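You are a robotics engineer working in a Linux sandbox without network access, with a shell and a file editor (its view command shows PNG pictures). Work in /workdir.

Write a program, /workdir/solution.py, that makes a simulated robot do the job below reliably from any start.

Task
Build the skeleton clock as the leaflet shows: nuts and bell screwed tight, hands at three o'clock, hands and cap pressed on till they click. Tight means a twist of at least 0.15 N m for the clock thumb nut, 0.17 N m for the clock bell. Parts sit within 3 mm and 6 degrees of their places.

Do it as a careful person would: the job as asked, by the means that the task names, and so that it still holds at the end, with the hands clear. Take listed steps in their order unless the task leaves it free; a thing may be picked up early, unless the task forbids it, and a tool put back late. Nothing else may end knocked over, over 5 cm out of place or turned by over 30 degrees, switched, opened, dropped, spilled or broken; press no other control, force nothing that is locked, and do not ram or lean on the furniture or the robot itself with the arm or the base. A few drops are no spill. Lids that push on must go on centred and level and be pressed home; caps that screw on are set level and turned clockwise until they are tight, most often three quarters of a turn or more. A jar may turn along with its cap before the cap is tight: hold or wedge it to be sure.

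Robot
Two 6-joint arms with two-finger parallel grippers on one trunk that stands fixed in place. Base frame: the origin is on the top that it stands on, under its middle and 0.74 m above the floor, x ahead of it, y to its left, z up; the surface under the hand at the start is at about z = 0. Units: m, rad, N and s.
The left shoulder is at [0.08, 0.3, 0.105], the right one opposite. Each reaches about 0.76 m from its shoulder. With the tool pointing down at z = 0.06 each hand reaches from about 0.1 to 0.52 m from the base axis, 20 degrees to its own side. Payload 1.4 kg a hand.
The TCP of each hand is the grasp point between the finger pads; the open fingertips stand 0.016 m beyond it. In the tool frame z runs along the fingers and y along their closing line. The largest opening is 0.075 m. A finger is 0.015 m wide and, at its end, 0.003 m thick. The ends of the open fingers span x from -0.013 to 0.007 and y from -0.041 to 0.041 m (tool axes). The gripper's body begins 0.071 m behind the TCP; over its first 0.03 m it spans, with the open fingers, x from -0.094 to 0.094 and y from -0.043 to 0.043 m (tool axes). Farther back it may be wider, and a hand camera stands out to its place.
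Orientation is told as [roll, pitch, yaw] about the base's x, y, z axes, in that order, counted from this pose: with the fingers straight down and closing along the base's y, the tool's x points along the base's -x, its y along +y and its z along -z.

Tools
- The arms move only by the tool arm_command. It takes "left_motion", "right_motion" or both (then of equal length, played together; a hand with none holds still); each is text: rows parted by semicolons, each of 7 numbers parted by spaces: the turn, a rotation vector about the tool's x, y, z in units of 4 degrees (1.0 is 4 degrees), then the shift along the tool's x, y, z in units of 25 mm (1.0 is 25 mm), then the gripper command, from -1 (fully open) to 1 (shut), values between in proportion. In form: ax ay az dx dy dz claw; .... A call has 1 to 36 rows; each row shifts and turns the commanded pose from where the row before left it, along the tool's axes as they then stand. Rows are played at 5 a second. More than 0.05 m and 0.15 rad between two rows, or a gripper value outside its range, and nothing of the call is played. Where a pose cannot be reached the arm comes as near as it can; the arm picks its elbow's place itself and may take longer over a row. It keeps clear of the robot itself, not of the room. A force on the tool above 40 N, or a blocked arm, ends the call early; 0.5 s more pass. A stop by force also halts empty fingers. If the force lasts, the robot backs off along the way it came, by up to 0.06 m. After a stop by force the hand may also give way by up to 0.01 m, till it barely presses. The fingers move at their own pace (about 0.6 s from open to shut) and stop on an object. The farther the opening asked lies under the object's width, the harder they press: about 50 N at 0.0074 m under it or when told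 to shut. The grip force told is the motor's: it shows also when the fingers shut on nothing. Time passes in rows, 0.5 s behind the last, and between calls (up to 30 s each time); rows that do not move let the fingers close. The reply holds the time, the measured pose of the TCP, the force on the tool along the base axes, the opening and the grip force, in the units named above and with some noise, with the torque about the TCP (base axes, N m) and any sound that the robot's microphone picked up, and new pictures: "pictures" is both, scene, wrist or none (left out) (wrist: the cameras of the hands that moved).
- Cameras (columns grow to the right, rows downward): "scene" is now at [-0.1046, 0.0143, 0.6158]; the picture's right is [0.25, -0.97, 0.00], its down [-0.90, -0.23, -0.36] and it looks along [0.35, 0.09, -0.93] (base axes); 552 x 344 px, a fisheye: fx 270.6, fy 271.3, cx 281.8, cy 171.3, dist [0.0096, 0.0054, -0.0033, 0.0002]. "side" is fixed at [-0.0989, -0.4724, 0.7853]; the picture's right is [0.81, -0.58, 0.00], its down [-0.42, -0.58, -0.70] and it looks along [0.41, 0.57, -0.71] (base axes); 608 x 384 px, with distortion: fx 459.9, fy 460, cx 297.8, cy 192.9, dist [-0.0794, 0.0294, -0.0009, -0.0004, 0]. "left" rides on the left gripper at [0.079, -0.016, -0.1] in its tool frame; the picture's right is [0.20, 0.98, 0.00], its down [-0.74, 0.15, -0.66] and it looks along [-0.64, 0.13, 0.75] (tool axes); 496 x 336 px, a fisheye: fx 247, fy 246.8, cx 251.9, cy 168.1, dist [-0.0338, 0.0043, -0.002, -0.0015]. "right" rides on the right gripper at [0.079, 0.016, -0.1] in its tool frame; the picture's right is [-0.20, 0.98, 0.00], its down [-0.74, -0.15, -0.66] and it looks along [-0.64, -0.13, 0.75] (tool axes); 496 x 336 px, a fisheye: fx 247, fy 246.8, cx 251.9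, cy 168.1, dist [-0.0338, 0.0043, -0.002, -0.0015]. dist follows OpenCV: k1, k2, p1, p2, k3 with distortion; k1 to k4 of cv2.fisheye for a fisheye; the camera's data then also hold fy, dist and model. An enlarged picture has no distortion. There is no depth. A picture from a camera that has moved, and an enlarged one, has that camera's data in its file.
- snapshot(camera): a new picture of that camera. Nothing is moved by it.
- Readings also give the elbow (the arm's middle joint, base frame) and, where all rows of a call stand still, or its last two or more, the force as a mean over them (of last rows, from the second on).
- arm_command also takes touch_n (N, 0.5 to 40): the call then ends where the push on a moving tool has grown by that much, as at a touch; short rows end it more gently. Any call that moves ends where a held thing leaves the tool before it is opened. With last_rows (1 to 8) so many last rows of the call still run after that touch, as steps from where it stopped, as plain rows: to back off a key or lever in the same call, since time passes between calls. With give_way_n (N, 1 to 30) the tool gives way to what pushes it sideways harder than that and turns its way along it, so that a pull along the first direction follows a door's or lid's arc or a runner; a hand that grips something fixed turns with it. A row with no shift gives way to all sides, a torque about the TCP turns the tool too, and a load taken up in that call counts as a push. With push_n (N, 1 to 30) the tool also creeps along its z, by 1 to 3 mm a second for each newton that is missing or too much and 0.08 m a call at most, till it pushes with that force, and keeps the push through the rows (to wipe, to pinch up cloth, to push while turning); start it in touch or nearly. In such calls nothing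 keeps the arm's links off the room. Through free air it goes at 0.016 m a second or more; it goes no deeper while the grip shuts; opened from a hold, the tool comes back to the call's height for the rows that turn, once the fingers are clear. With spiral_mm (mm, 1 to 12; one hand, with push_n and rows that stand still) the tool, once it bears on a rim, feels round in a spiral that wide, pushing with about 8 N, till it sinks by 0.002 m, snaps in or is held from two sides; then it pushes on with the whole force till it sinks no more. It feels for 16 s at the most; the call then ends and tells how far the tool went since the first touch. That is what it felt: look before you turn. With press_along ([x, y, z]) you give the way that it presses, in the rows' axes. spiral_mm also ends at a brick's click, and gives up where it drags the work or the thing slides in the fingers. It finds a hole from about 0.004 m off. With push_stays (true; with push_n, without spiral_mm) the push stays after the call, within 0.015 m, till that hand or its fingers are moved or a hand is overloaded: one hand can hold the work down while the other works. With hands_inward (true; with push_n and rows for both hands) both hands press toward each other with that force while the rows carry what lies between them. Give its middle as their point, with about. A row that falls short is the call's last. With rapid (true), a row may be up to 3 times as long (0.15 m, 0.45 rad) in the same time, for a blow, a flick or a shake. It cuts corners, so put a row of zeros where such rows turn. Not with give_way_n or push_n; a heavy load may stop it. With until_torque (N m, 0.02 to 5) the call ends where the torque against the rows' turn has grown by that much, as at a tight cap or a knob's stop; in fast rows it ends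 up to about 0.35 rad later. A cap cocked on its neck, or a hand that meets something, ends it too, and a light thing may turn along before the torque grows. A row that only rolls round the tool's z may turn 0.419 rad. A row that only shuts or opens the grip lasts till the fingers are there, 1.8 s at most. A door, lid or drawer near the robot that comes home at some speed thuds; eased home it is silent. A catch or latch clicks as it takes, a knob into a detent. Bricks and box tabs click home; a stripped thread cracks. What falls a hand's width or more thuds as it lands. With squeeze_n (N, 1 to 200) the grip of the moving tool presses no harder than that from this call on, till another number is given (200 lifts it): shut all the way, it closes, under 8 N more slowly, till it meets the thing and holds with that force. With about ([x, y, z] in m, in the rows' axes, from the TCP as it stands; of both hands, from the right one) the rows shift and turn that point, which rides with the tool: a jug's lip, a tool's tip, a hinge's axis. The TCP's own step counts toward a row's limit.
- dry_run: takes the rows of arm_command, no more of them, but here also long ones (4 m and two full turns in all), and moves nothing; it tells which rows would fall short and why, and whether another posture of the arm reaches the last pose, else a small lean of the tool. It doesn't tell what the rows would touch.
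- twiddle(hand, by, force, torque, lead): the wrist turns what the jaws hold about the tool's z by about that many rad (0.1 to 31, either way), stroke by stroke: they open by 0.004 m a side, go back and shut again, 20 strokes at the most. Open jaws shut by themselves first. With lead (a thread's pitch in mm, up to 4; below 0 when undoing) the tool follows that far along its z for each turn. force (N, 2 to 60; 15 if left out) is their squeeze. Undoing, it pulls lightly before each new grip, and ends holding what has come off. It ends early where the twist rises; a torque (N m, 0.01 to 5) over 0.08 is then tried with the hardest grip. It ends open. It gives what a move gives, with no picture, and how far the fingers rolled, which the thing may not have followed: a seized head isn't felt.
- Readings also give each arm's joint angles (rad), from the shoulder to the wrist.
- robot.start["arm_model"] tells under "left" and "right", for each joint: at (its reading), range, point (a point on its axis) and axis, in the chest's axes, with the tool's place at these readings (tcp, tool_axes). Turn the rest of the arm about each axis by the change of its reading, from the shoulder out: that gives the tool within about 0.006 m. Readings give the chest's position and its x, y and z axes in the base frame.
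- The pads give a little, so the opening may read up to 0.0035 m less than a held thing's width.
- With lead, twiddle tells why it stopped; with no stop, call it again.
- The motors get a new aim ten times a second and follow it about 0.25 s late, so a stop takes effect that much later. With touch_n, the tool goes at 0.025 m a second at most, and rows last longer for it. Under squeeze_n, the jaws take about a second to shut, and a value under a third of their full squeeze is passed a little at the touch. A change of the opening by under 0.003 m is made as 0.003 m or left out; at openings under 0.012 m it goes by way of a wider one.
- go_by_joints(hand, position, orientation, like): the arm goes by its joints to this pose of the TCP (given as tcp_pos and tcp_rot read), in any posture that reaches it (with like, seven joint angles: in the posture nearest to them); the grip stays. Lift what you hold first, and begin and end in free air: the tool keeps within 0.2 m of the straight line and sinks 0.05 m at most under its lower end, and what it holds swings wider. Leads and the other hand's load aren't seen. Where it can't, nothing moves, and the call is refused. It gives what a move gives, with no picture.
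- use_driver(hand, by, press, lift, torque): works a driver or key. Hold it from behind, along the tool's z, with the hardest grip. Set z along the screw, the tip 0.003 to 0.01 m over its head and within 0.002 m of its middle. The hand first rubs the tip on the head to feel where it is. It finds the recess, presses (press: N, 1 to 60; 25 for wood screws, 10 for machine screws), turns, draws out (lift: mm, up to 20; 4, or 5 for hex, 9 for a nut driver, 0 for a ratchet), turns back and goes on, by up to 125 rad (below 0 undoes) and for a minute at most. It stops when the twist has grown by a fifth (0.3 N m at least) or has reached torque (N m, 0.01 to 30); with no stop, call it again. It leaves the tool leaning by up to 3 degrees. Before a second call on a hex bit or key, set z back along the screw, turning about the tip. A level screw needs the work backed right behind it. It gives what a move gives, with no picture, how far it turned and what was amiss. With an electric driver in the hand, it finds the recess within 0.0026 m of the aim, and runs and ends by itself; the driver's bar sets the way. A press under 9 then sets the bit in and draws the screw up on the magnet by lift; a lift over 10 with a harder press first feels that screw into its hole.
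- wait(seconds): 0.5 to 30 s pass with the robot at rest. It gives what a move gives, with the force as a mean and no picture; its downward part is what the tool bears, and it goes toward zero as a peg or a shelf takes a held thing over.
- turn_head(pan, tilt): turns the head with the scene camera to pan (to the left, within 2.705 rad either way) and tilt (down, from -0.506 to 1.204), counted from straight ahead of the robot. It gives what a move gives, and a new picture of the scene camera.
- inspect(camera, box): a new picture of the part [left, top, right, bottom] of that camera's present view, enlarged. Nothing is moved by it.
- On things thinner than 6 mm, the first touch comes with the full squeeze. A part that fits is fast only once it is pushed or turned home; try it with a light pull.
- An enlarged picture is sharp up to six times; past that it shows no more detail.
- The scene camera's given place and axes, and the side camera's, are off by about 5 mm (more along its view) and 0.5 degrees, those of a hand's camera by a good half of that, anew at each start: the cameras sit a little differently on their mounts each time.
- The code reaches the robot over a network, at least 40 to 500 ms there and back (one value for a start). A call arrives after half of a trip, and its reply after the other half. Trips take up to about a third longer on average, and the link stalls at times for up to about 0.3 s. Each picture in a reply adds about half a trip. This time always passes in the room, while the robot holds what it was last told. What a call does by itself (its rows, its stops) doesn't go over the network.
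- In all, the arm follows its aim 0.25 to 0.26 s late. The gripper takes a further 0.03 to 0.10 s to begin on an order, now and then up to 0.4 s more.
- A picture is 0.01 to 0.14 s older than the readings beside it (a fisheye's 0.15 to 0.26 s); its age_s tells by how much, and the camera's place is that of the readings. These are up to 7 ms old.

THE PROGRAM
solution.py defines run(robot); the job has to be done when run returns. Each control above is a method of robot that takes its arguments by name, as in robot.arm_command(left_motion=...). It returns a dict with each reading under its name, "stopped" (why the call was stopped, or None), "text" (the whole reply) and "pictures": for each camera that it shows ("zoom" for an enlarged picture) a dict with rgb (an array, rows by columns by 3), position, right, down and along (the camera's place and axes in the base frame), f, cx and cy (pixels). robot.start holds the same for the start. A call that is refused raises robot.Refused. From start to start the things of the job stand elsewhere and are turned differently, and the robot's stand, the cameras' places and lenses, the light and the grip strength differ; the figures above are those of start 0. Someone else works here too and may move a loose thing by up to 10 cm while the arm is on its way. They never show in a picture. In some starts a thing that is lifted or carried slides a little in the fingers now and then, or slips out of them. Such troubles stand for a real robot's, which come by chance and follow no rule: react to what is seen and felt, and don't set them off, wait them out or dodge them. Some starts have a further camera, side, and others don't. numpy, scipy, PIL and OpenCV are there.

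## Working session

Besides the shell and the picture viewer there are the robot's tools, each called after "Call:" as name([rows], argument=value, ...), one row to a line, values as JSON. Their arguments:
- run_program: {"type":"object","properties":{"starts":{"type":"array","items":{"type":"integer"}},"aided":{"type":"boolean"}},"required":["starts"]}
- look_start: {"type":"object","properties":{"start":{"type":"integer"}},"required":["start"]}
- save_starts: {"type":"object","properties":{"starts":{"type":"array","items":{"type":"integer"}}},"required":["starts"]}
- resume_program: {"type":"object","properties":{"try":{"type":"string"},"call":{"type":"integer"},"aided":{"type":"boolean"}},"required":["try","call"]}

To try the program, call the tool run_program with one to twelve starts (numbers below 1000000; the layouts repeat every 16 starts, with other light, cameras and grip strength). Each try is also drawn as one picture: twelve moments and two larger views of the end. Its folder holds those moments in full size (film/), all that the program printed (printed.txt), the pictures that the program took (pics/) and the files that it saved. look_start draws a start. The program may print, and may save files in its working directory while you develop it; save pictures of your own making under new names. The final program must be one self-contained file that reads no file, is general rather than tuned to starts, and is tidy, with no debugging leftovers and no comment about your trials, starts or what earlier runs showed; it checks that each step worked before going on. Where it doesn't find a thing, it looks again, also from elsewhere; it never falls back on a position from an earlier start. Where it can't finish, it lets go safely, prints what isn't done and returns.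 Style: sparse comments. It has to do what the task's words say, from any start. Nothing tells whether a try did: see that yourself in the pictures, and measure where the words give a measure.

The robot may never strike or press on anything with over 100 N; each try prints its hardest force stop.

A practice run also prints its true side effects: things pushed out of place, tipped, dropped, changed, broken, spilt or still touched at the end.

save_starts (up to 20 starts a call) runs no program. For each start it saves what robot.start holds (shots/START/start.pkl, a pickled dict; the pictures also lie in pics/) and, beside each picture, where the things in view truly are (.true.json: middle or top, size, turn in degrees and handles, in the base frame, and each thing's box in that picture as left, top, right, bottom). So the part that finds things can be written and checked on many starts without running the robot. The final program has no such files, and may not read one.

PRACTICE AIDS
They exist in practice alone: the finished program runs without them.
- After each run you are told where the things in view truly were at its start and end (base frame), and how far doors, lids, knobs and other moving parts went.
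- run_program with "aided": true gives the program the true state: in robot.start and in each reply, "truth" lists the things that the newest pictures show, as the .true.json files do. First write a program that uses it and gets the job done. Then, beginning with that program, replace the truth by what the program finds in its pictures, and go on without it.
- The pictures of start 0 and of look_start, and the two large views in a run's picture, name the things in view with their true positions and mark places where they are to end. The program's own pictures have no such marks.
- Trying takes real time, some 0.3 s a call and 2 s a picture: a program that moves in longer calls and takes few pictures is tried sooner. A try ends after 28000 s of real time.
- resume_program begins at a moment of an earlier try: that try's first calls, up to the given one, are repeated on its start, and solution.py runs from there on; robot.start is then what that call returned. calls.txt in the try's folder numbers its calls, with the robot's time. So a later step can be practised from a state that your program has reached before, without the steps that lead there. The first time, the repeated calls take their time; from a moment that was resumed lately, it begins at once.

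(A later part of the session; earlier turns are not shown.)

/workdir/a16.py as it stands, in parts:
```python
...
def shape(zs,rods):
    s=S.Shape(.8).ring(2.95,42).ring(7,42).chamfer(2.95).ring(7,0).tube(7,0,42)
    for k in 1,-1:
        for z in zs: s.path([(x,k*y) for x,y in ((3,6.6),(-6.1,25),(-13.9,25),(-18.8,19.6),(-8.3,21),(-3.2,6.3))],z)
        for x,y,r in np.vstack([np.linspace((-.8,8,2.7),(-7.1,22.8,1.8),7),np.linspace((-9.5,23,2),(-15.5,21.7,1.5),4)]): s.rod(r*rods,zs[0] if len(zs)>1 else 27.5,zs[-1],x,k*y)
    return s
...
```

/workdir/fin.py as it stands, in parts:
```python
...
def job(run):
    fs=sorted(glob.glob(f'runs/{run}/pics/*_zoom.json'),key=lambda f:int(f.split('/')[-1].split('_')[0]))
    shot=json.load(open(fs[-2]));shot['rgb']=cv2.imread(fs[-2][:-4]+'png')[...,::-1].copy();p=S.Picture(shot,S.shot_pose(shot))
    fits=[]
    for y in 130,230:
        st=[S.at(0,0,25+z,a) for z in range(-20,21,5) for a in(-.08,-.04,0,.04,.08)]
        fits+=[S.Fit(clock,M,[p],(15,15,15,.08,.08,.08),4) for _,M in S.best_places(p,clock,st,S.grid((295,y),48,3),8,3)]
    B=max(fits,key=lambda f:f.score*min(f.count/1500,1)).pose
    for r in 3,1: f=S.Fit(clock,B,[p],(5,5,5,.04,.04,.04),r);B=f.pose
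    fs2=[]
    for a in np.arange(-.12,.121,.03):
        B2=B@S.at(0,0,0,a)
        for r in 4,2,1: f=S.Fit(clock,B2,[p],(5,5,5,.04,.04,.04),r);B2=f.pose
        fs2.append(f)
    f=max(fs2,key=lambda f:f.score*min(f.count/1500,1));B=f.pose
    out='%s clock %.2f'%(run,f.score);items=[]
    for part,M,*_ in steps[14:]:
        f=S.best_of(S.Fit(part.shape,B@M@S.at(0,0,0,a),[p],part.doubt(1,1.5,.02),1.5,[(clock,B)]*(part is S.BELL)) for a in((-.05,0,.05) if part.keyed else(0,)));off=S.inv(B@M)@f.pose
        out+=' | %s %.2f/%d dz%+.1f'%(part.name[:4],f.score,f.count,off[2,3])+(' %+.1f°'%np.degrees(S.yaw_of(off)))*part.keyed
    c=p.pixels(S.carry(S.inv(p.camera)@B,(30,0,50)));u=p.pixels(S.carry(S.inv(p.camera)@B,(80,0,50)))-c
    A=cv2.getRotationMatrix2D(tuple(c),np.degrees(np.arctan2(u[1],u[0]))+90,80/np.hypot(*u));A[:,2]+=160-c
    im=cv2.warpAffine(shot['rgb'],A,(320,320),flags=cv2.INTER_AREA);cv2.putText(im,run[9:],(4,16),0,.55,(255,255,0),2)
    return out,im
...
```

Call:
run_program(starts=[1016,1017,1020,1038])

```text
start 1016: the program ran to its end; ended at 3485 s after 1890 calls; force stops 0; side effects: none; picture: runs/059_start1016/film.png
truly, at the start (base frame, m): spring barrel middle [0.097, 0.504, 0.008], turned 61.0 degrees; large brass wheel middle [0.411, 0.353, 0.027], turned 119.0 degrees; copper wheel middle [0.416, 0.265, 0.029], turned -99.0 degrees; steel escape wheel middle [0.253, 0.285, 0.031], turned 4.0 degrees; blue anchor middle [0.172, 0.192, 0.021], turned -92.0 degrees; clock pillar middle [0.562, 0.379, 0.022], turned -11.0 degrees; clock pillar middle [0.171, 0.381, 0.008], turned -92.0 degrees; clock pillar middle [0.174, 0.532, 0.022], turned 44.0 degrees; clock pillar middle [0.5, 0.343, 0.022], turned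 83.0 degrees; front plate middle [0.401, -0.055, 0.014], turned -99.0 degrees; enamel clock face middle [0.4, -0.21, 0.013], turned -79.0 degrees; clock thumb nut middle [0.265, -0.041, 0.007], turned 31.0 degrees; clock thumb nut middle [0.201, -0.001, 0.007], turned -121.0 degrees; clock thumb nut middle [0.168, -0.092, 0.007], turned -92.0 degrees; clock thumb nut middle [0.148, -0.225, 0.007], turned 56.0 degrees; short hour hand middle [0.178, -0.14, 0.005], turned -85.0 degrees
truly, at the end (base frame, m): spring barrel middle [0.252, 0.13, 0.033], turned 106.0 degrees; large brass wheel middle [0.295, 0.131, 0.042], turned -11.0 degrees; copper wheel middle [0.323, 0.103, 0.044], turned 113.0 degrees; steel escape wheel middle [0.344, 0.13, 0.046], turned -10.0 degrees; blue anchor middle [0.368, 0.13, 0.046], turned -91.0 degrees; clock pillar middle [0.231, 0.075, 0.047], turned 55.0 degrees; clock pillar middle [0.23, 0.185, 0.047], turned 69.0 degrees; clock pillar middle [0.38, 0.075, 0.047], turned -131.0 degrees; clock pillar middle [0.38, 0.185, 0.047], turned 29.0 degrees; front plate middle [0.305, 0.13, 0.07], turned -90.0 degrees; enamel clock face middle [0.295, 0.13, 0.074], turned -90.0 degrees; clock thumb nut middle [0.38, 0.185, 0.079], turned -42.0 degrees; clock thumb nut middle [0.38, 0.075, 0.079], turned 3.0 degrees; clock thumb nut middle [0.23, 0.075, 0.079], turned 32.0 degrees; clock thumb nut middle [0.23, 0.185, 0.079], turned -39.0 degrees; short hour hand middle [0.295, 0.119, 0.088], turned -90.0 degrees
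Done: the barrel.
Done: the brass wheel.
Done: the copper wheel.
Done: the escape wheel.
Trying again: the anchor is not where it was.
Done: the anchor.
Done: the pillar.
Done: the pillar.
Done: the pillar.
Done: the pillar.
Done: the front plate.
The thumb nut has taken a twist of 0.27 N m.
Done: the thumb nut.
The thumb nut has taken a twist of 0.27 N m.
Done: the thumb nut.
The thumb nut has taken a twist of 0.24 N m.
Done: the thumb nut.
The thumb nut has taken a twist of 0.26 N m.
Done: the thumb nut.
The bell has taken a twist of 0.31 N m.
Done: the bell.
Done: the dial.
Done: the hour hand.
Done: the minute hand.
Done: the cap.
The clock is built.

start 1017: the program ran to its end; ended at 3297 s after 1727 calls; force stops 1, the hardest at 44 N; side effects: none; picture: runs/059_start1017/film.png
truly, at the start (base frame, m): spring barrel middle [0.186, 0.487, 0.014], turned 169.0 degrees; large brass wheel middle [0.433, 0.278, 0.018], turned 109.0 degrees; copper wheel middle [0.331, 0.366, 0.029], turned -20.0 degrees; steel escape wheel middle [0.105, 0.18, 0.021], turned 105.0 degrees; blue anchor middle [0.373, 0.561, 0.021], turned -34.0 degrees; clock pillar middle [0.347, 0.303, 0.032], turned 180.0 degrees; clock pillar middle [0.475, 0.483, 0.022], turned -135.0 degrees; clock pillar middle [0.138, 0.287, 0.022], turned -120.0 degrees; clock pillar middle [0.127, 0.118, 0.022], turned 11.0 degrees; front plate middle [0.394, -0.043, 0.014], turned -87.0 degrees; enamel clock face middle [0.458, -0.187, 0.015], turned -84.0 degrees; clock thumb nut middle [0.122, 0.035, 0.007], turned 62.0 degrees; clock thumb nut middle [0.257, -0.013, 0.007], turned 65.0 degrees; clock thumb nut middle [0.183, -0.027, 0.007], turned -70.0 degrees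; clock thumb nut middle [0.079, -0.107, 0.007], turned 149.0 degrees; short hour hand middle [0.194, -0.147, 0.005], turned -100.0 degrees
truly, at the end (base frame, m): spring barrel middle [0.252, 0.13, 0.033], turned 50.0 degrees; large brass wheel middle [0.295, 0.13, 0.042], turned -8.0 degrees; copper wheel middle [0.322, 0.103, 0.044], turned -81.0 degrees; steel escape wheel middle [0.344, 0.13, 0.046], turned -154.0 degrees; blue anchor middle [0.368, 0.13, 0.046], turned -90.0 degrees; clock pillar middle [0.23, 0.075, 0.047], turned 111.0 degrees; clock pillar middle [0.23, 0.185, 0.047], turned 168.0 degrees; clock pillar middle [0.38, 0.075, 0.047], turned -55.0 degrees; clock pillar middle [0.38, 0.185, 0.047], turned 92.0 degrees; front plate middle [0.305, 0.13, 0.07], turned -90.0 degrees; enamel clock face middle [0.295, 0.13, 0.074], turned -90.0 degrees; clock thumb nut middle [0.38, 0.075, 0.079], turned 9.0 degrees; clock thumb nut middle [0.23, 0.075, 0.079], turned 70.0 degrees; clock thumb nut middle [0.38, 0.185, 0.079], turned -24.0 degrees; clock thumb nut middle [0.23, 0.185, 0.079], turned -135.0 degrees; short hour hand middle [0.295, 0.119, 0.088], turned -90.0 degrees
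Done: the barrel.
Done: the brass wheel.
Done: the copper wheel.
Done: the escape wheel.
Done: the anchor.
Done: the pillar.
Done: the pillar.
Done: the pillar.
Done: the pillar.
Done: the front plate.
The thumb nut has taken a twist of 0.26 N m.
Done: the thumb nut.
The thumb nut has taken a twist of 0.27 N m.
Done: the thumb nut.
The thumb nut has taken a twist of 0.26 N m.
Done: the thumb nut.
Trying again: something is in the way by the thumb nut.
The thumb nut has taken a twist of 0.29 N m.
Done: the thumb nut.
Trying again: a pose is out of reach.
The bell has taken a twist of 0.28 N m.
Done: the bell.
Done: the dial.
Done: the hour hand.
Done: the minute hand.
Done: the cap.
The clock is built.

start 1020: the program ran to its end; ended at 3355 s after 2037 calls; force stops 0; side effects: none; picture: runs/059_start1020/film.png
truly, at the start (base frame, m): spring barrel middle [0.375, 0.45, 0.018], turned -90.0 degrees; large brass wheel middle [0.416, 0.343, 0.027], turned -130.0 degrees; copper wheel middle [0.137, 0.422, 0.019], turned -39.0 degrees; steel escape wheel middle [0.281, 0.477, 0.031], turned 14.0 degrees; blue anchor middle [0.154, 0.206, 0.021], turned 120.0 degrees; clock pillar middle [0.445, 0.56, 0.022], turned -54.0 degrees; clock pillar middle [0.65, 0.364, 0.022], turned 164.0 degrees; clock pillar middle [0.488, 0.228, 0.022], turned -135.0 degrees; clock pillar middle [0.209, 0.537, 0.022], turned 177.0 degrees; front plate middle [0.4, -0.061, 0.014], turned -90.0 degrees; enamel clock face middle [0.426, -0.255, 0.01], turned -171.0 degrees; clock thumb nut middle [0.174, 0.042, 0.007], turned 35.0 degrees; clock thumb nut middle [0.188, -0.068, 0.007], turned 67.0 degrees; clock thumb nut middle [0.267, -0.062, 0.007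], turned -150.0 degrees; clock thumb nut middle [0.113, -0.223, 0.007], turned -101.0 degrees; short hour hand middle [0.264, -0.244, 0.005], turned 69.0 degrees
truly, at the end (base frame, m): spring barrel middle [0.252, 0.131, 0.033], turned 150.0 degrees; large brass wheel middle [0.295, 0.13, 0.042], turned 94.0 degrees; copper wheel middle [0.322, 0.103, 0.044], turned -161.0 degrees; steel escape wheel middle [0.343, 0.13, 0.046], turned -162.0 degrees; blue anchor middle [0.368, 0.13, 0.046], turned -90.0 degrees; clock pillar middle [0.23, 0.075, 0.047], turned -153.0 degrees; clock pillar middle [0.23, 0.185, 0.047], turned 115.0 degrees; clock pillar middle [0.38, 0.185, 0.047], turned 171.0 degrees; clock pillar middle [0.38, 0.075, 0.047], turned 11.0 degrees; front plate middle [0.304, 0.13, 0.07], turned -90.0 degrees; enamel clock face middle [0.294, 0.13, 0.074], turned -90.0 degrees; clock thumb nut middle [0.38, 0.075, 0.079], turned 68.0 degrees; clock thumb nut middle [0.38, 0.185, 0.079], turned 99.0 degrees; clock thumb nut middle [0.23, 0.075, 0.079], turned 94.0 degrees; clock thumb nut middle [0.23, 0.185, 0.079], turned -178.0 degrees; short hour hand middle [0.295, 0.119, 0.088], turned -91.0 degrees
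Done: the barrel.
Done: the brass wheel.
Done: the copper wheel.
Trying again: the escape wheel is not where it was.
Done: the escape wheel.
Done: the anchor.
Done: the pillar.
Done: the pillar.
Done: the pillar.
Done: the pillar.
Trying again: the front plate does not go onto its pin.
Done: the front plate.
The thumb nut has taken a twist of 0.29 N m.
Done: the thumb nut.
The thumb nut has taken a twist of 0.26 N m.
Done: the thumb nut.
The thumb nut has taken a twist of 0.28 N m.
Done: the thumb nut.
The thumb nut has taken a twist of 0.23 N m.
Done: the thumb nut.
The bell has taken a twist of 0.24 N m.
Done: the bell.
Trying again: there is no clear way.
Done: the dial.
Done: the hour hand.
Done: the minute hand.
Trying again: the cap lies otherwise than it seemed.
Trying again: the cap lies otherwise than it seemed.
Done: the cap.
The clock is built.

start 1038: the program ran to its end; ended at 3390 s after 1712 calls; force stops 0; side effects: none; picture: runs/059_start1038/film.png
truly, at the start (base frame, m): spring barrel middle [0.361, 0.244, 0.018], turned -89.0 degrees; large brass wheel middle [0.467, 0.213, 0.017], turned -82.0 degrees; copper wheel middle [0.147, 0.187, 0.019], turned 0.0 degrees; steel escape wheel middle [0.15, 0.295, 0.021], turned -158.0 degrees; blue anchor middle [0.463, 0.521, 0.021], turned 175.0 degrees; clock pillar middle [0.287, 0.414, 0.032], turned -153.0 degrees; clock pillar middle [0.292, 0.466, 0.022], turned 65.0 degrees; clock pillar middle [0.158, 0.46, 0.022], turned 102.0 degrees; clock pillar middle [0.17, -0.026, 0.022], turned -21.0 degrees; front plate middle [0.394, -0.112, 0.014], turned -76.0 degrees; enamel clock face middle [0.438, -0.304, 0.009], turned -175.0 degrees; clock thumb nut middle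 [0.251, -0.041, 0.007], turned 102.0 degrees; clock thumb nut middle [0.189, -0.125, 0.007], turned -4.0 degrees; clock thumb nut middle [0.231, -0.113, 0.007], turned 175.0 degrees; clock thumb nut middle [0.115, -0.187, 0.007], turned -169.0 degrees; short hour hand middle [0.261, -0.29, 0.005], turned -123.0 degrees
truly, at the end (base frame, m): spring barrel middle [0.245, 0.086, 0.033], turned 54.0 degrees; large brass wheel middle [0.288, 0.092, 0.042], turned 151.0 degrees; copper wheel middle [0.317, 0.069, 0.044], turned -38.0 degrees; steel escape wheel middle [0.336, 0.098, 0.046], turned -120.0 degrees; blue anchor middle [0.359, 0.102, 0.046], turned -83.0 degrees; clock pillar middle [0.364, 0.158, 0.047], turned 92.0 degrees; clock pillar middle [0.23, 0.029, 0.047], turned -42.0 degrees; clock pillar middle [0.378, 0.048, 0.047], turned -60.0 degrees; clock pillar middle [0.216, 0.138, 0.047], turned 102.0 degrees; front plate middle [0.297, 0.093, 0.07], turned -83.0 degrees; enamel clock face middle [0.287, 0.091, 0.074], turned -83.0 degrees; clock thumb nut middle [0.379, 0.048, 0.079], turned -52.0 degrees; clock thumb nut middle [0.23, 0.029, 0.079], turned 143.0 degrees; clock thumb nut middle [0.364, 0.158, 0.079], turned -146.0 degrees; clock thumb nut middle [0.216, 0.138, 0.079], turned -60.0 degrees; short hour hand middle [0.289, 0.081, 0.088], turned -80.0 degrees
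Done: the barrel.
Done: the brass wheel.
Done: the copper wheel.
Done: the escape wheel.
Done: the anchor.
Done: the pillar.
Done: the pillar.
Done: the pillar.
Done: the pillar.
Done: the front plate.
The thumb nut has taken a twist of 0.26 N m.
Done: the thumb nut.
Trying again: the thumb nut has slipped from the fingers.
The thumb nut has taken a twist of 0.28 N m.
Done: the thumb nut.
The thumb nut has taken a twist of 0.28 N m.
Done: the thumb nut.
The thumb nut has taken a twist of 0.22 N m.
Done: the thumb nut.
The bell has taken a twist of 0.26 N m.
Done: the bell.
Done: the dial.
Done: the hour hand.
Done: the minute hand.
Trying again: there is no way to take the cap.
Trying again: there is no way to take the cap.
Trying again: there is no way to take the cap.
Done: the cap.
The clock is built.
```

```bash
cd /workdir; export OMP_NUM_THREADS=1 OPENBLAS_NUM_THREADS=1; sed -i 's/for y in 130,230:/for y in 92,130,230:/; s/for a in(-.08,-.04,0,.04,.08)\]/for a in(-.08,-.04,0,.04,.08,.12)]/' fin.py; timeout 200 python fin.py 059_start1016 059_start1017 059_start1020 059_start1038 2>&1 | tail -4; grep -n -i -E "stop|force" runs/059_start1017/calls.txt | cut -c1-260 | grep -v -i "torque" | head -8; cmp solution.py tidy_v2.py && echo same; grep -n -E "open\(|pickle|imread|np\.load|truth|DBG" solution.py | head
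```

```text
059_start1016 clock 0.67 | bell 0.74/262 dz+0.1 | dial 0.82/502 dz+0.3 -0.4° | hour 0.64/220 dz+1.2 -0.4° | minu 0.65/245 dz+0.3 +1.1° | cap 0.93/124 dz+0.5
059_start1017 clock 0.70 | bell 0.61/287 dz+0.5 | dial 0.82/503 dz+0.2 -0.1° | hour 0.61/222 dz+0.9 +0.3° | minu 0.57/245 dz+0.5 +2.4° | cap 0.85/123 dz-0.0
059_start1020 clock 0.66 | bell 0.85/249 dz-0.2 | dial 0.84/502 dz+0.2 -0.1° | hour 0.63/221 dz+1.1 -0.3° | minu 0.63/244 dz+0.6 +0.4° | cap 0.91/123 dz+0.4
059_start1038 clock 0.64 | bell 0.86/290 dz+0.4 | dial 0.83/502 dz+0.3 -0.2° | hour 0.58/215 dz+0.4 +2.7° | minu 0.55/251 dz-0.0 +1.8° | cap 0.86/123 dz-0.6
same
1094:    def open(self, gap):
1632:        arm.open(min(width + 13, 75))
1683:        arm.open(min(gap, 75))
1707:            self.left.open(self.left.gap + 13)
1836:            arm.open(0)
1841:            arm.open(40)
2010:        arm.open(waist.width + 13)
2019:            arm.open(waist.width + 13)
2053:        arm.open(20)
2059:        arm.open(3 if part is CAP else 7)
```

View /workdir/runs/059_start1038/film.png

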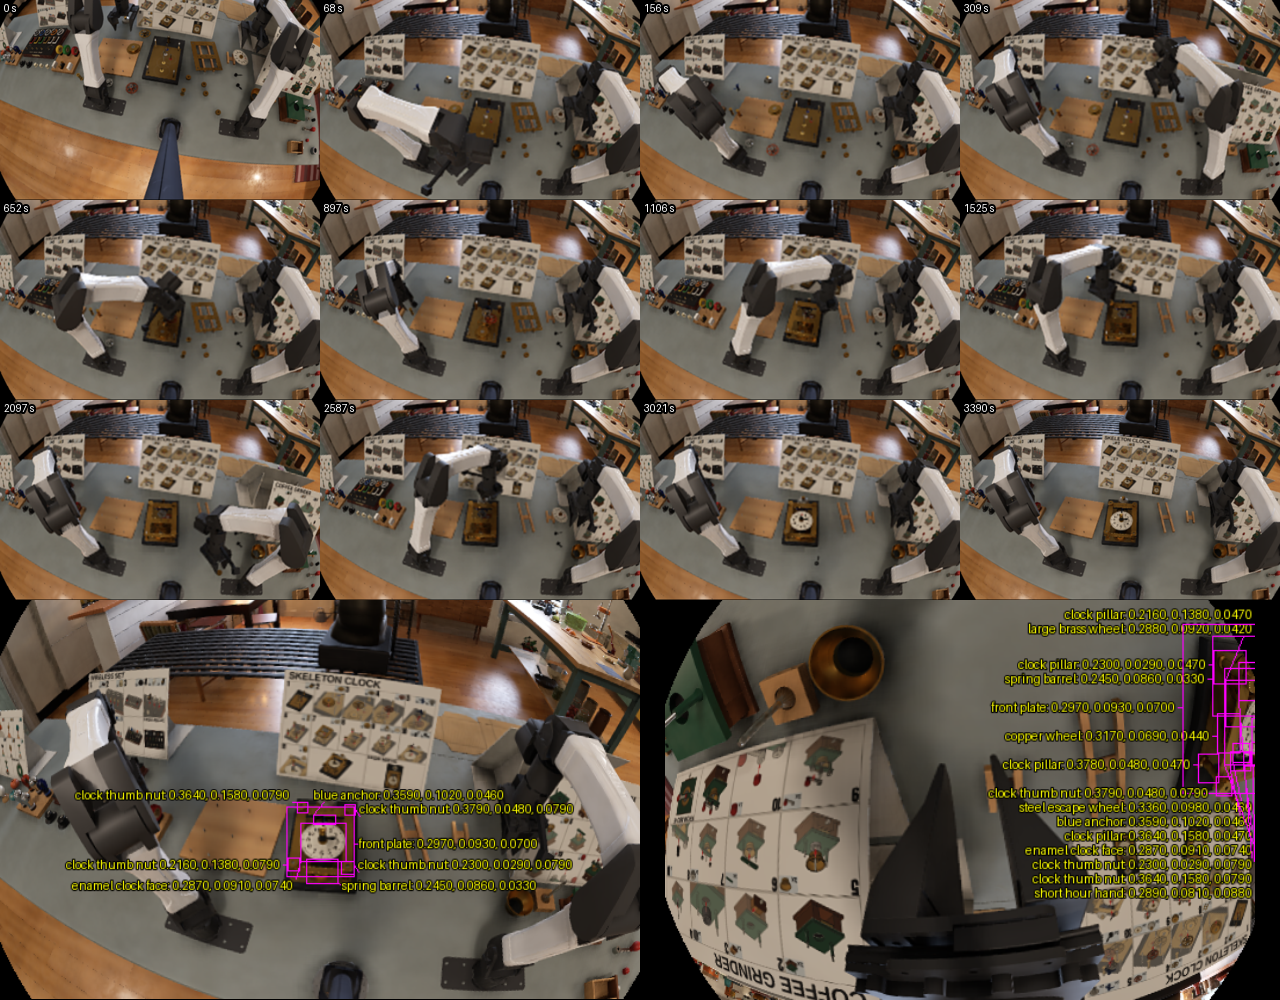

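```bash
cd /workdir; cp v/a.png v/end.png; python - <<'E'
import cv2,glob,numpy as np
fs=sorted(glob.glob('runs/059_start1038/film/*.png'))
ims=[]
for f in fs[2:]:
    im=cv2.imread(f);h,w=im.shape[:2]
    c=cv2.resize(im[int(h*.42):int(h*.80),int(w*.38):int(w*.64)],(260,238),interpolation=cv2.INTER_CUBIC)
    cv2.putText(c,f.split('/')[-1][:-4],(4,16),0,.55,(0,255,255),2);ims.append(c)
cv2.imwrite('v/b.png',np.vstack([np.hstack(ims[:5]),np.hstack(ims[5:10])]))
E
sed -n 1,3p runs/059_start1017/calls.txt | cut -c1-200; grep -n -i -E "stopp|blocked| N" runs/059_start1017/calls.txt | cut -c1-200 | head -5
```

```text
1 1.3 s turn_head
2 1.7 s inspect
3 3.4 s turn_head
```

View /workdir/v/b.png

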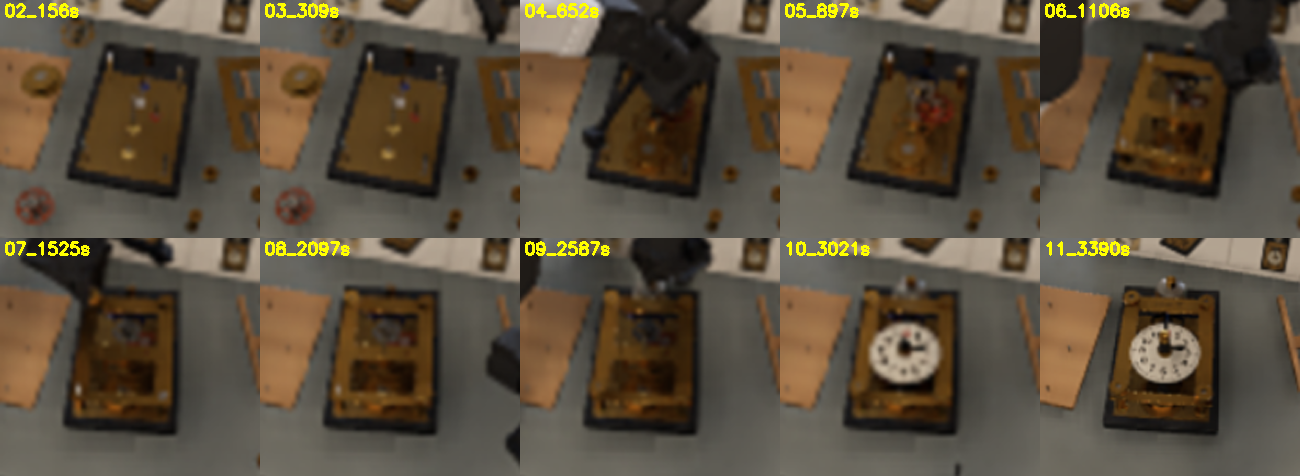

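View /workdir/v/end.png

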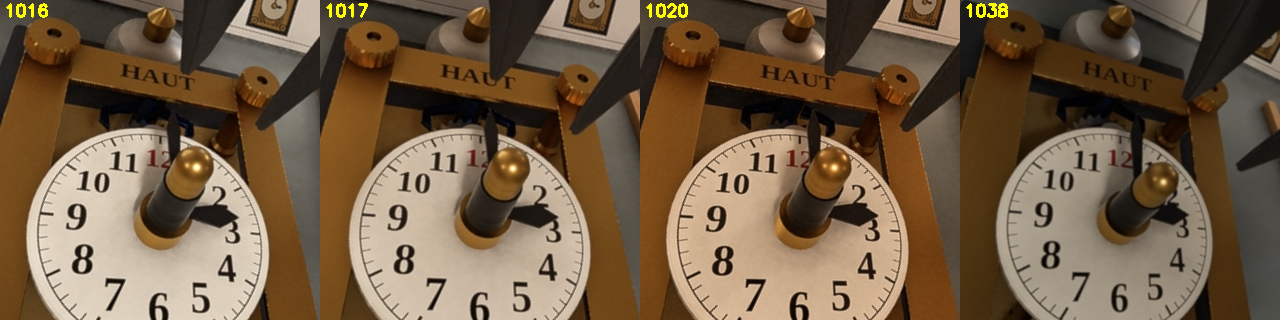

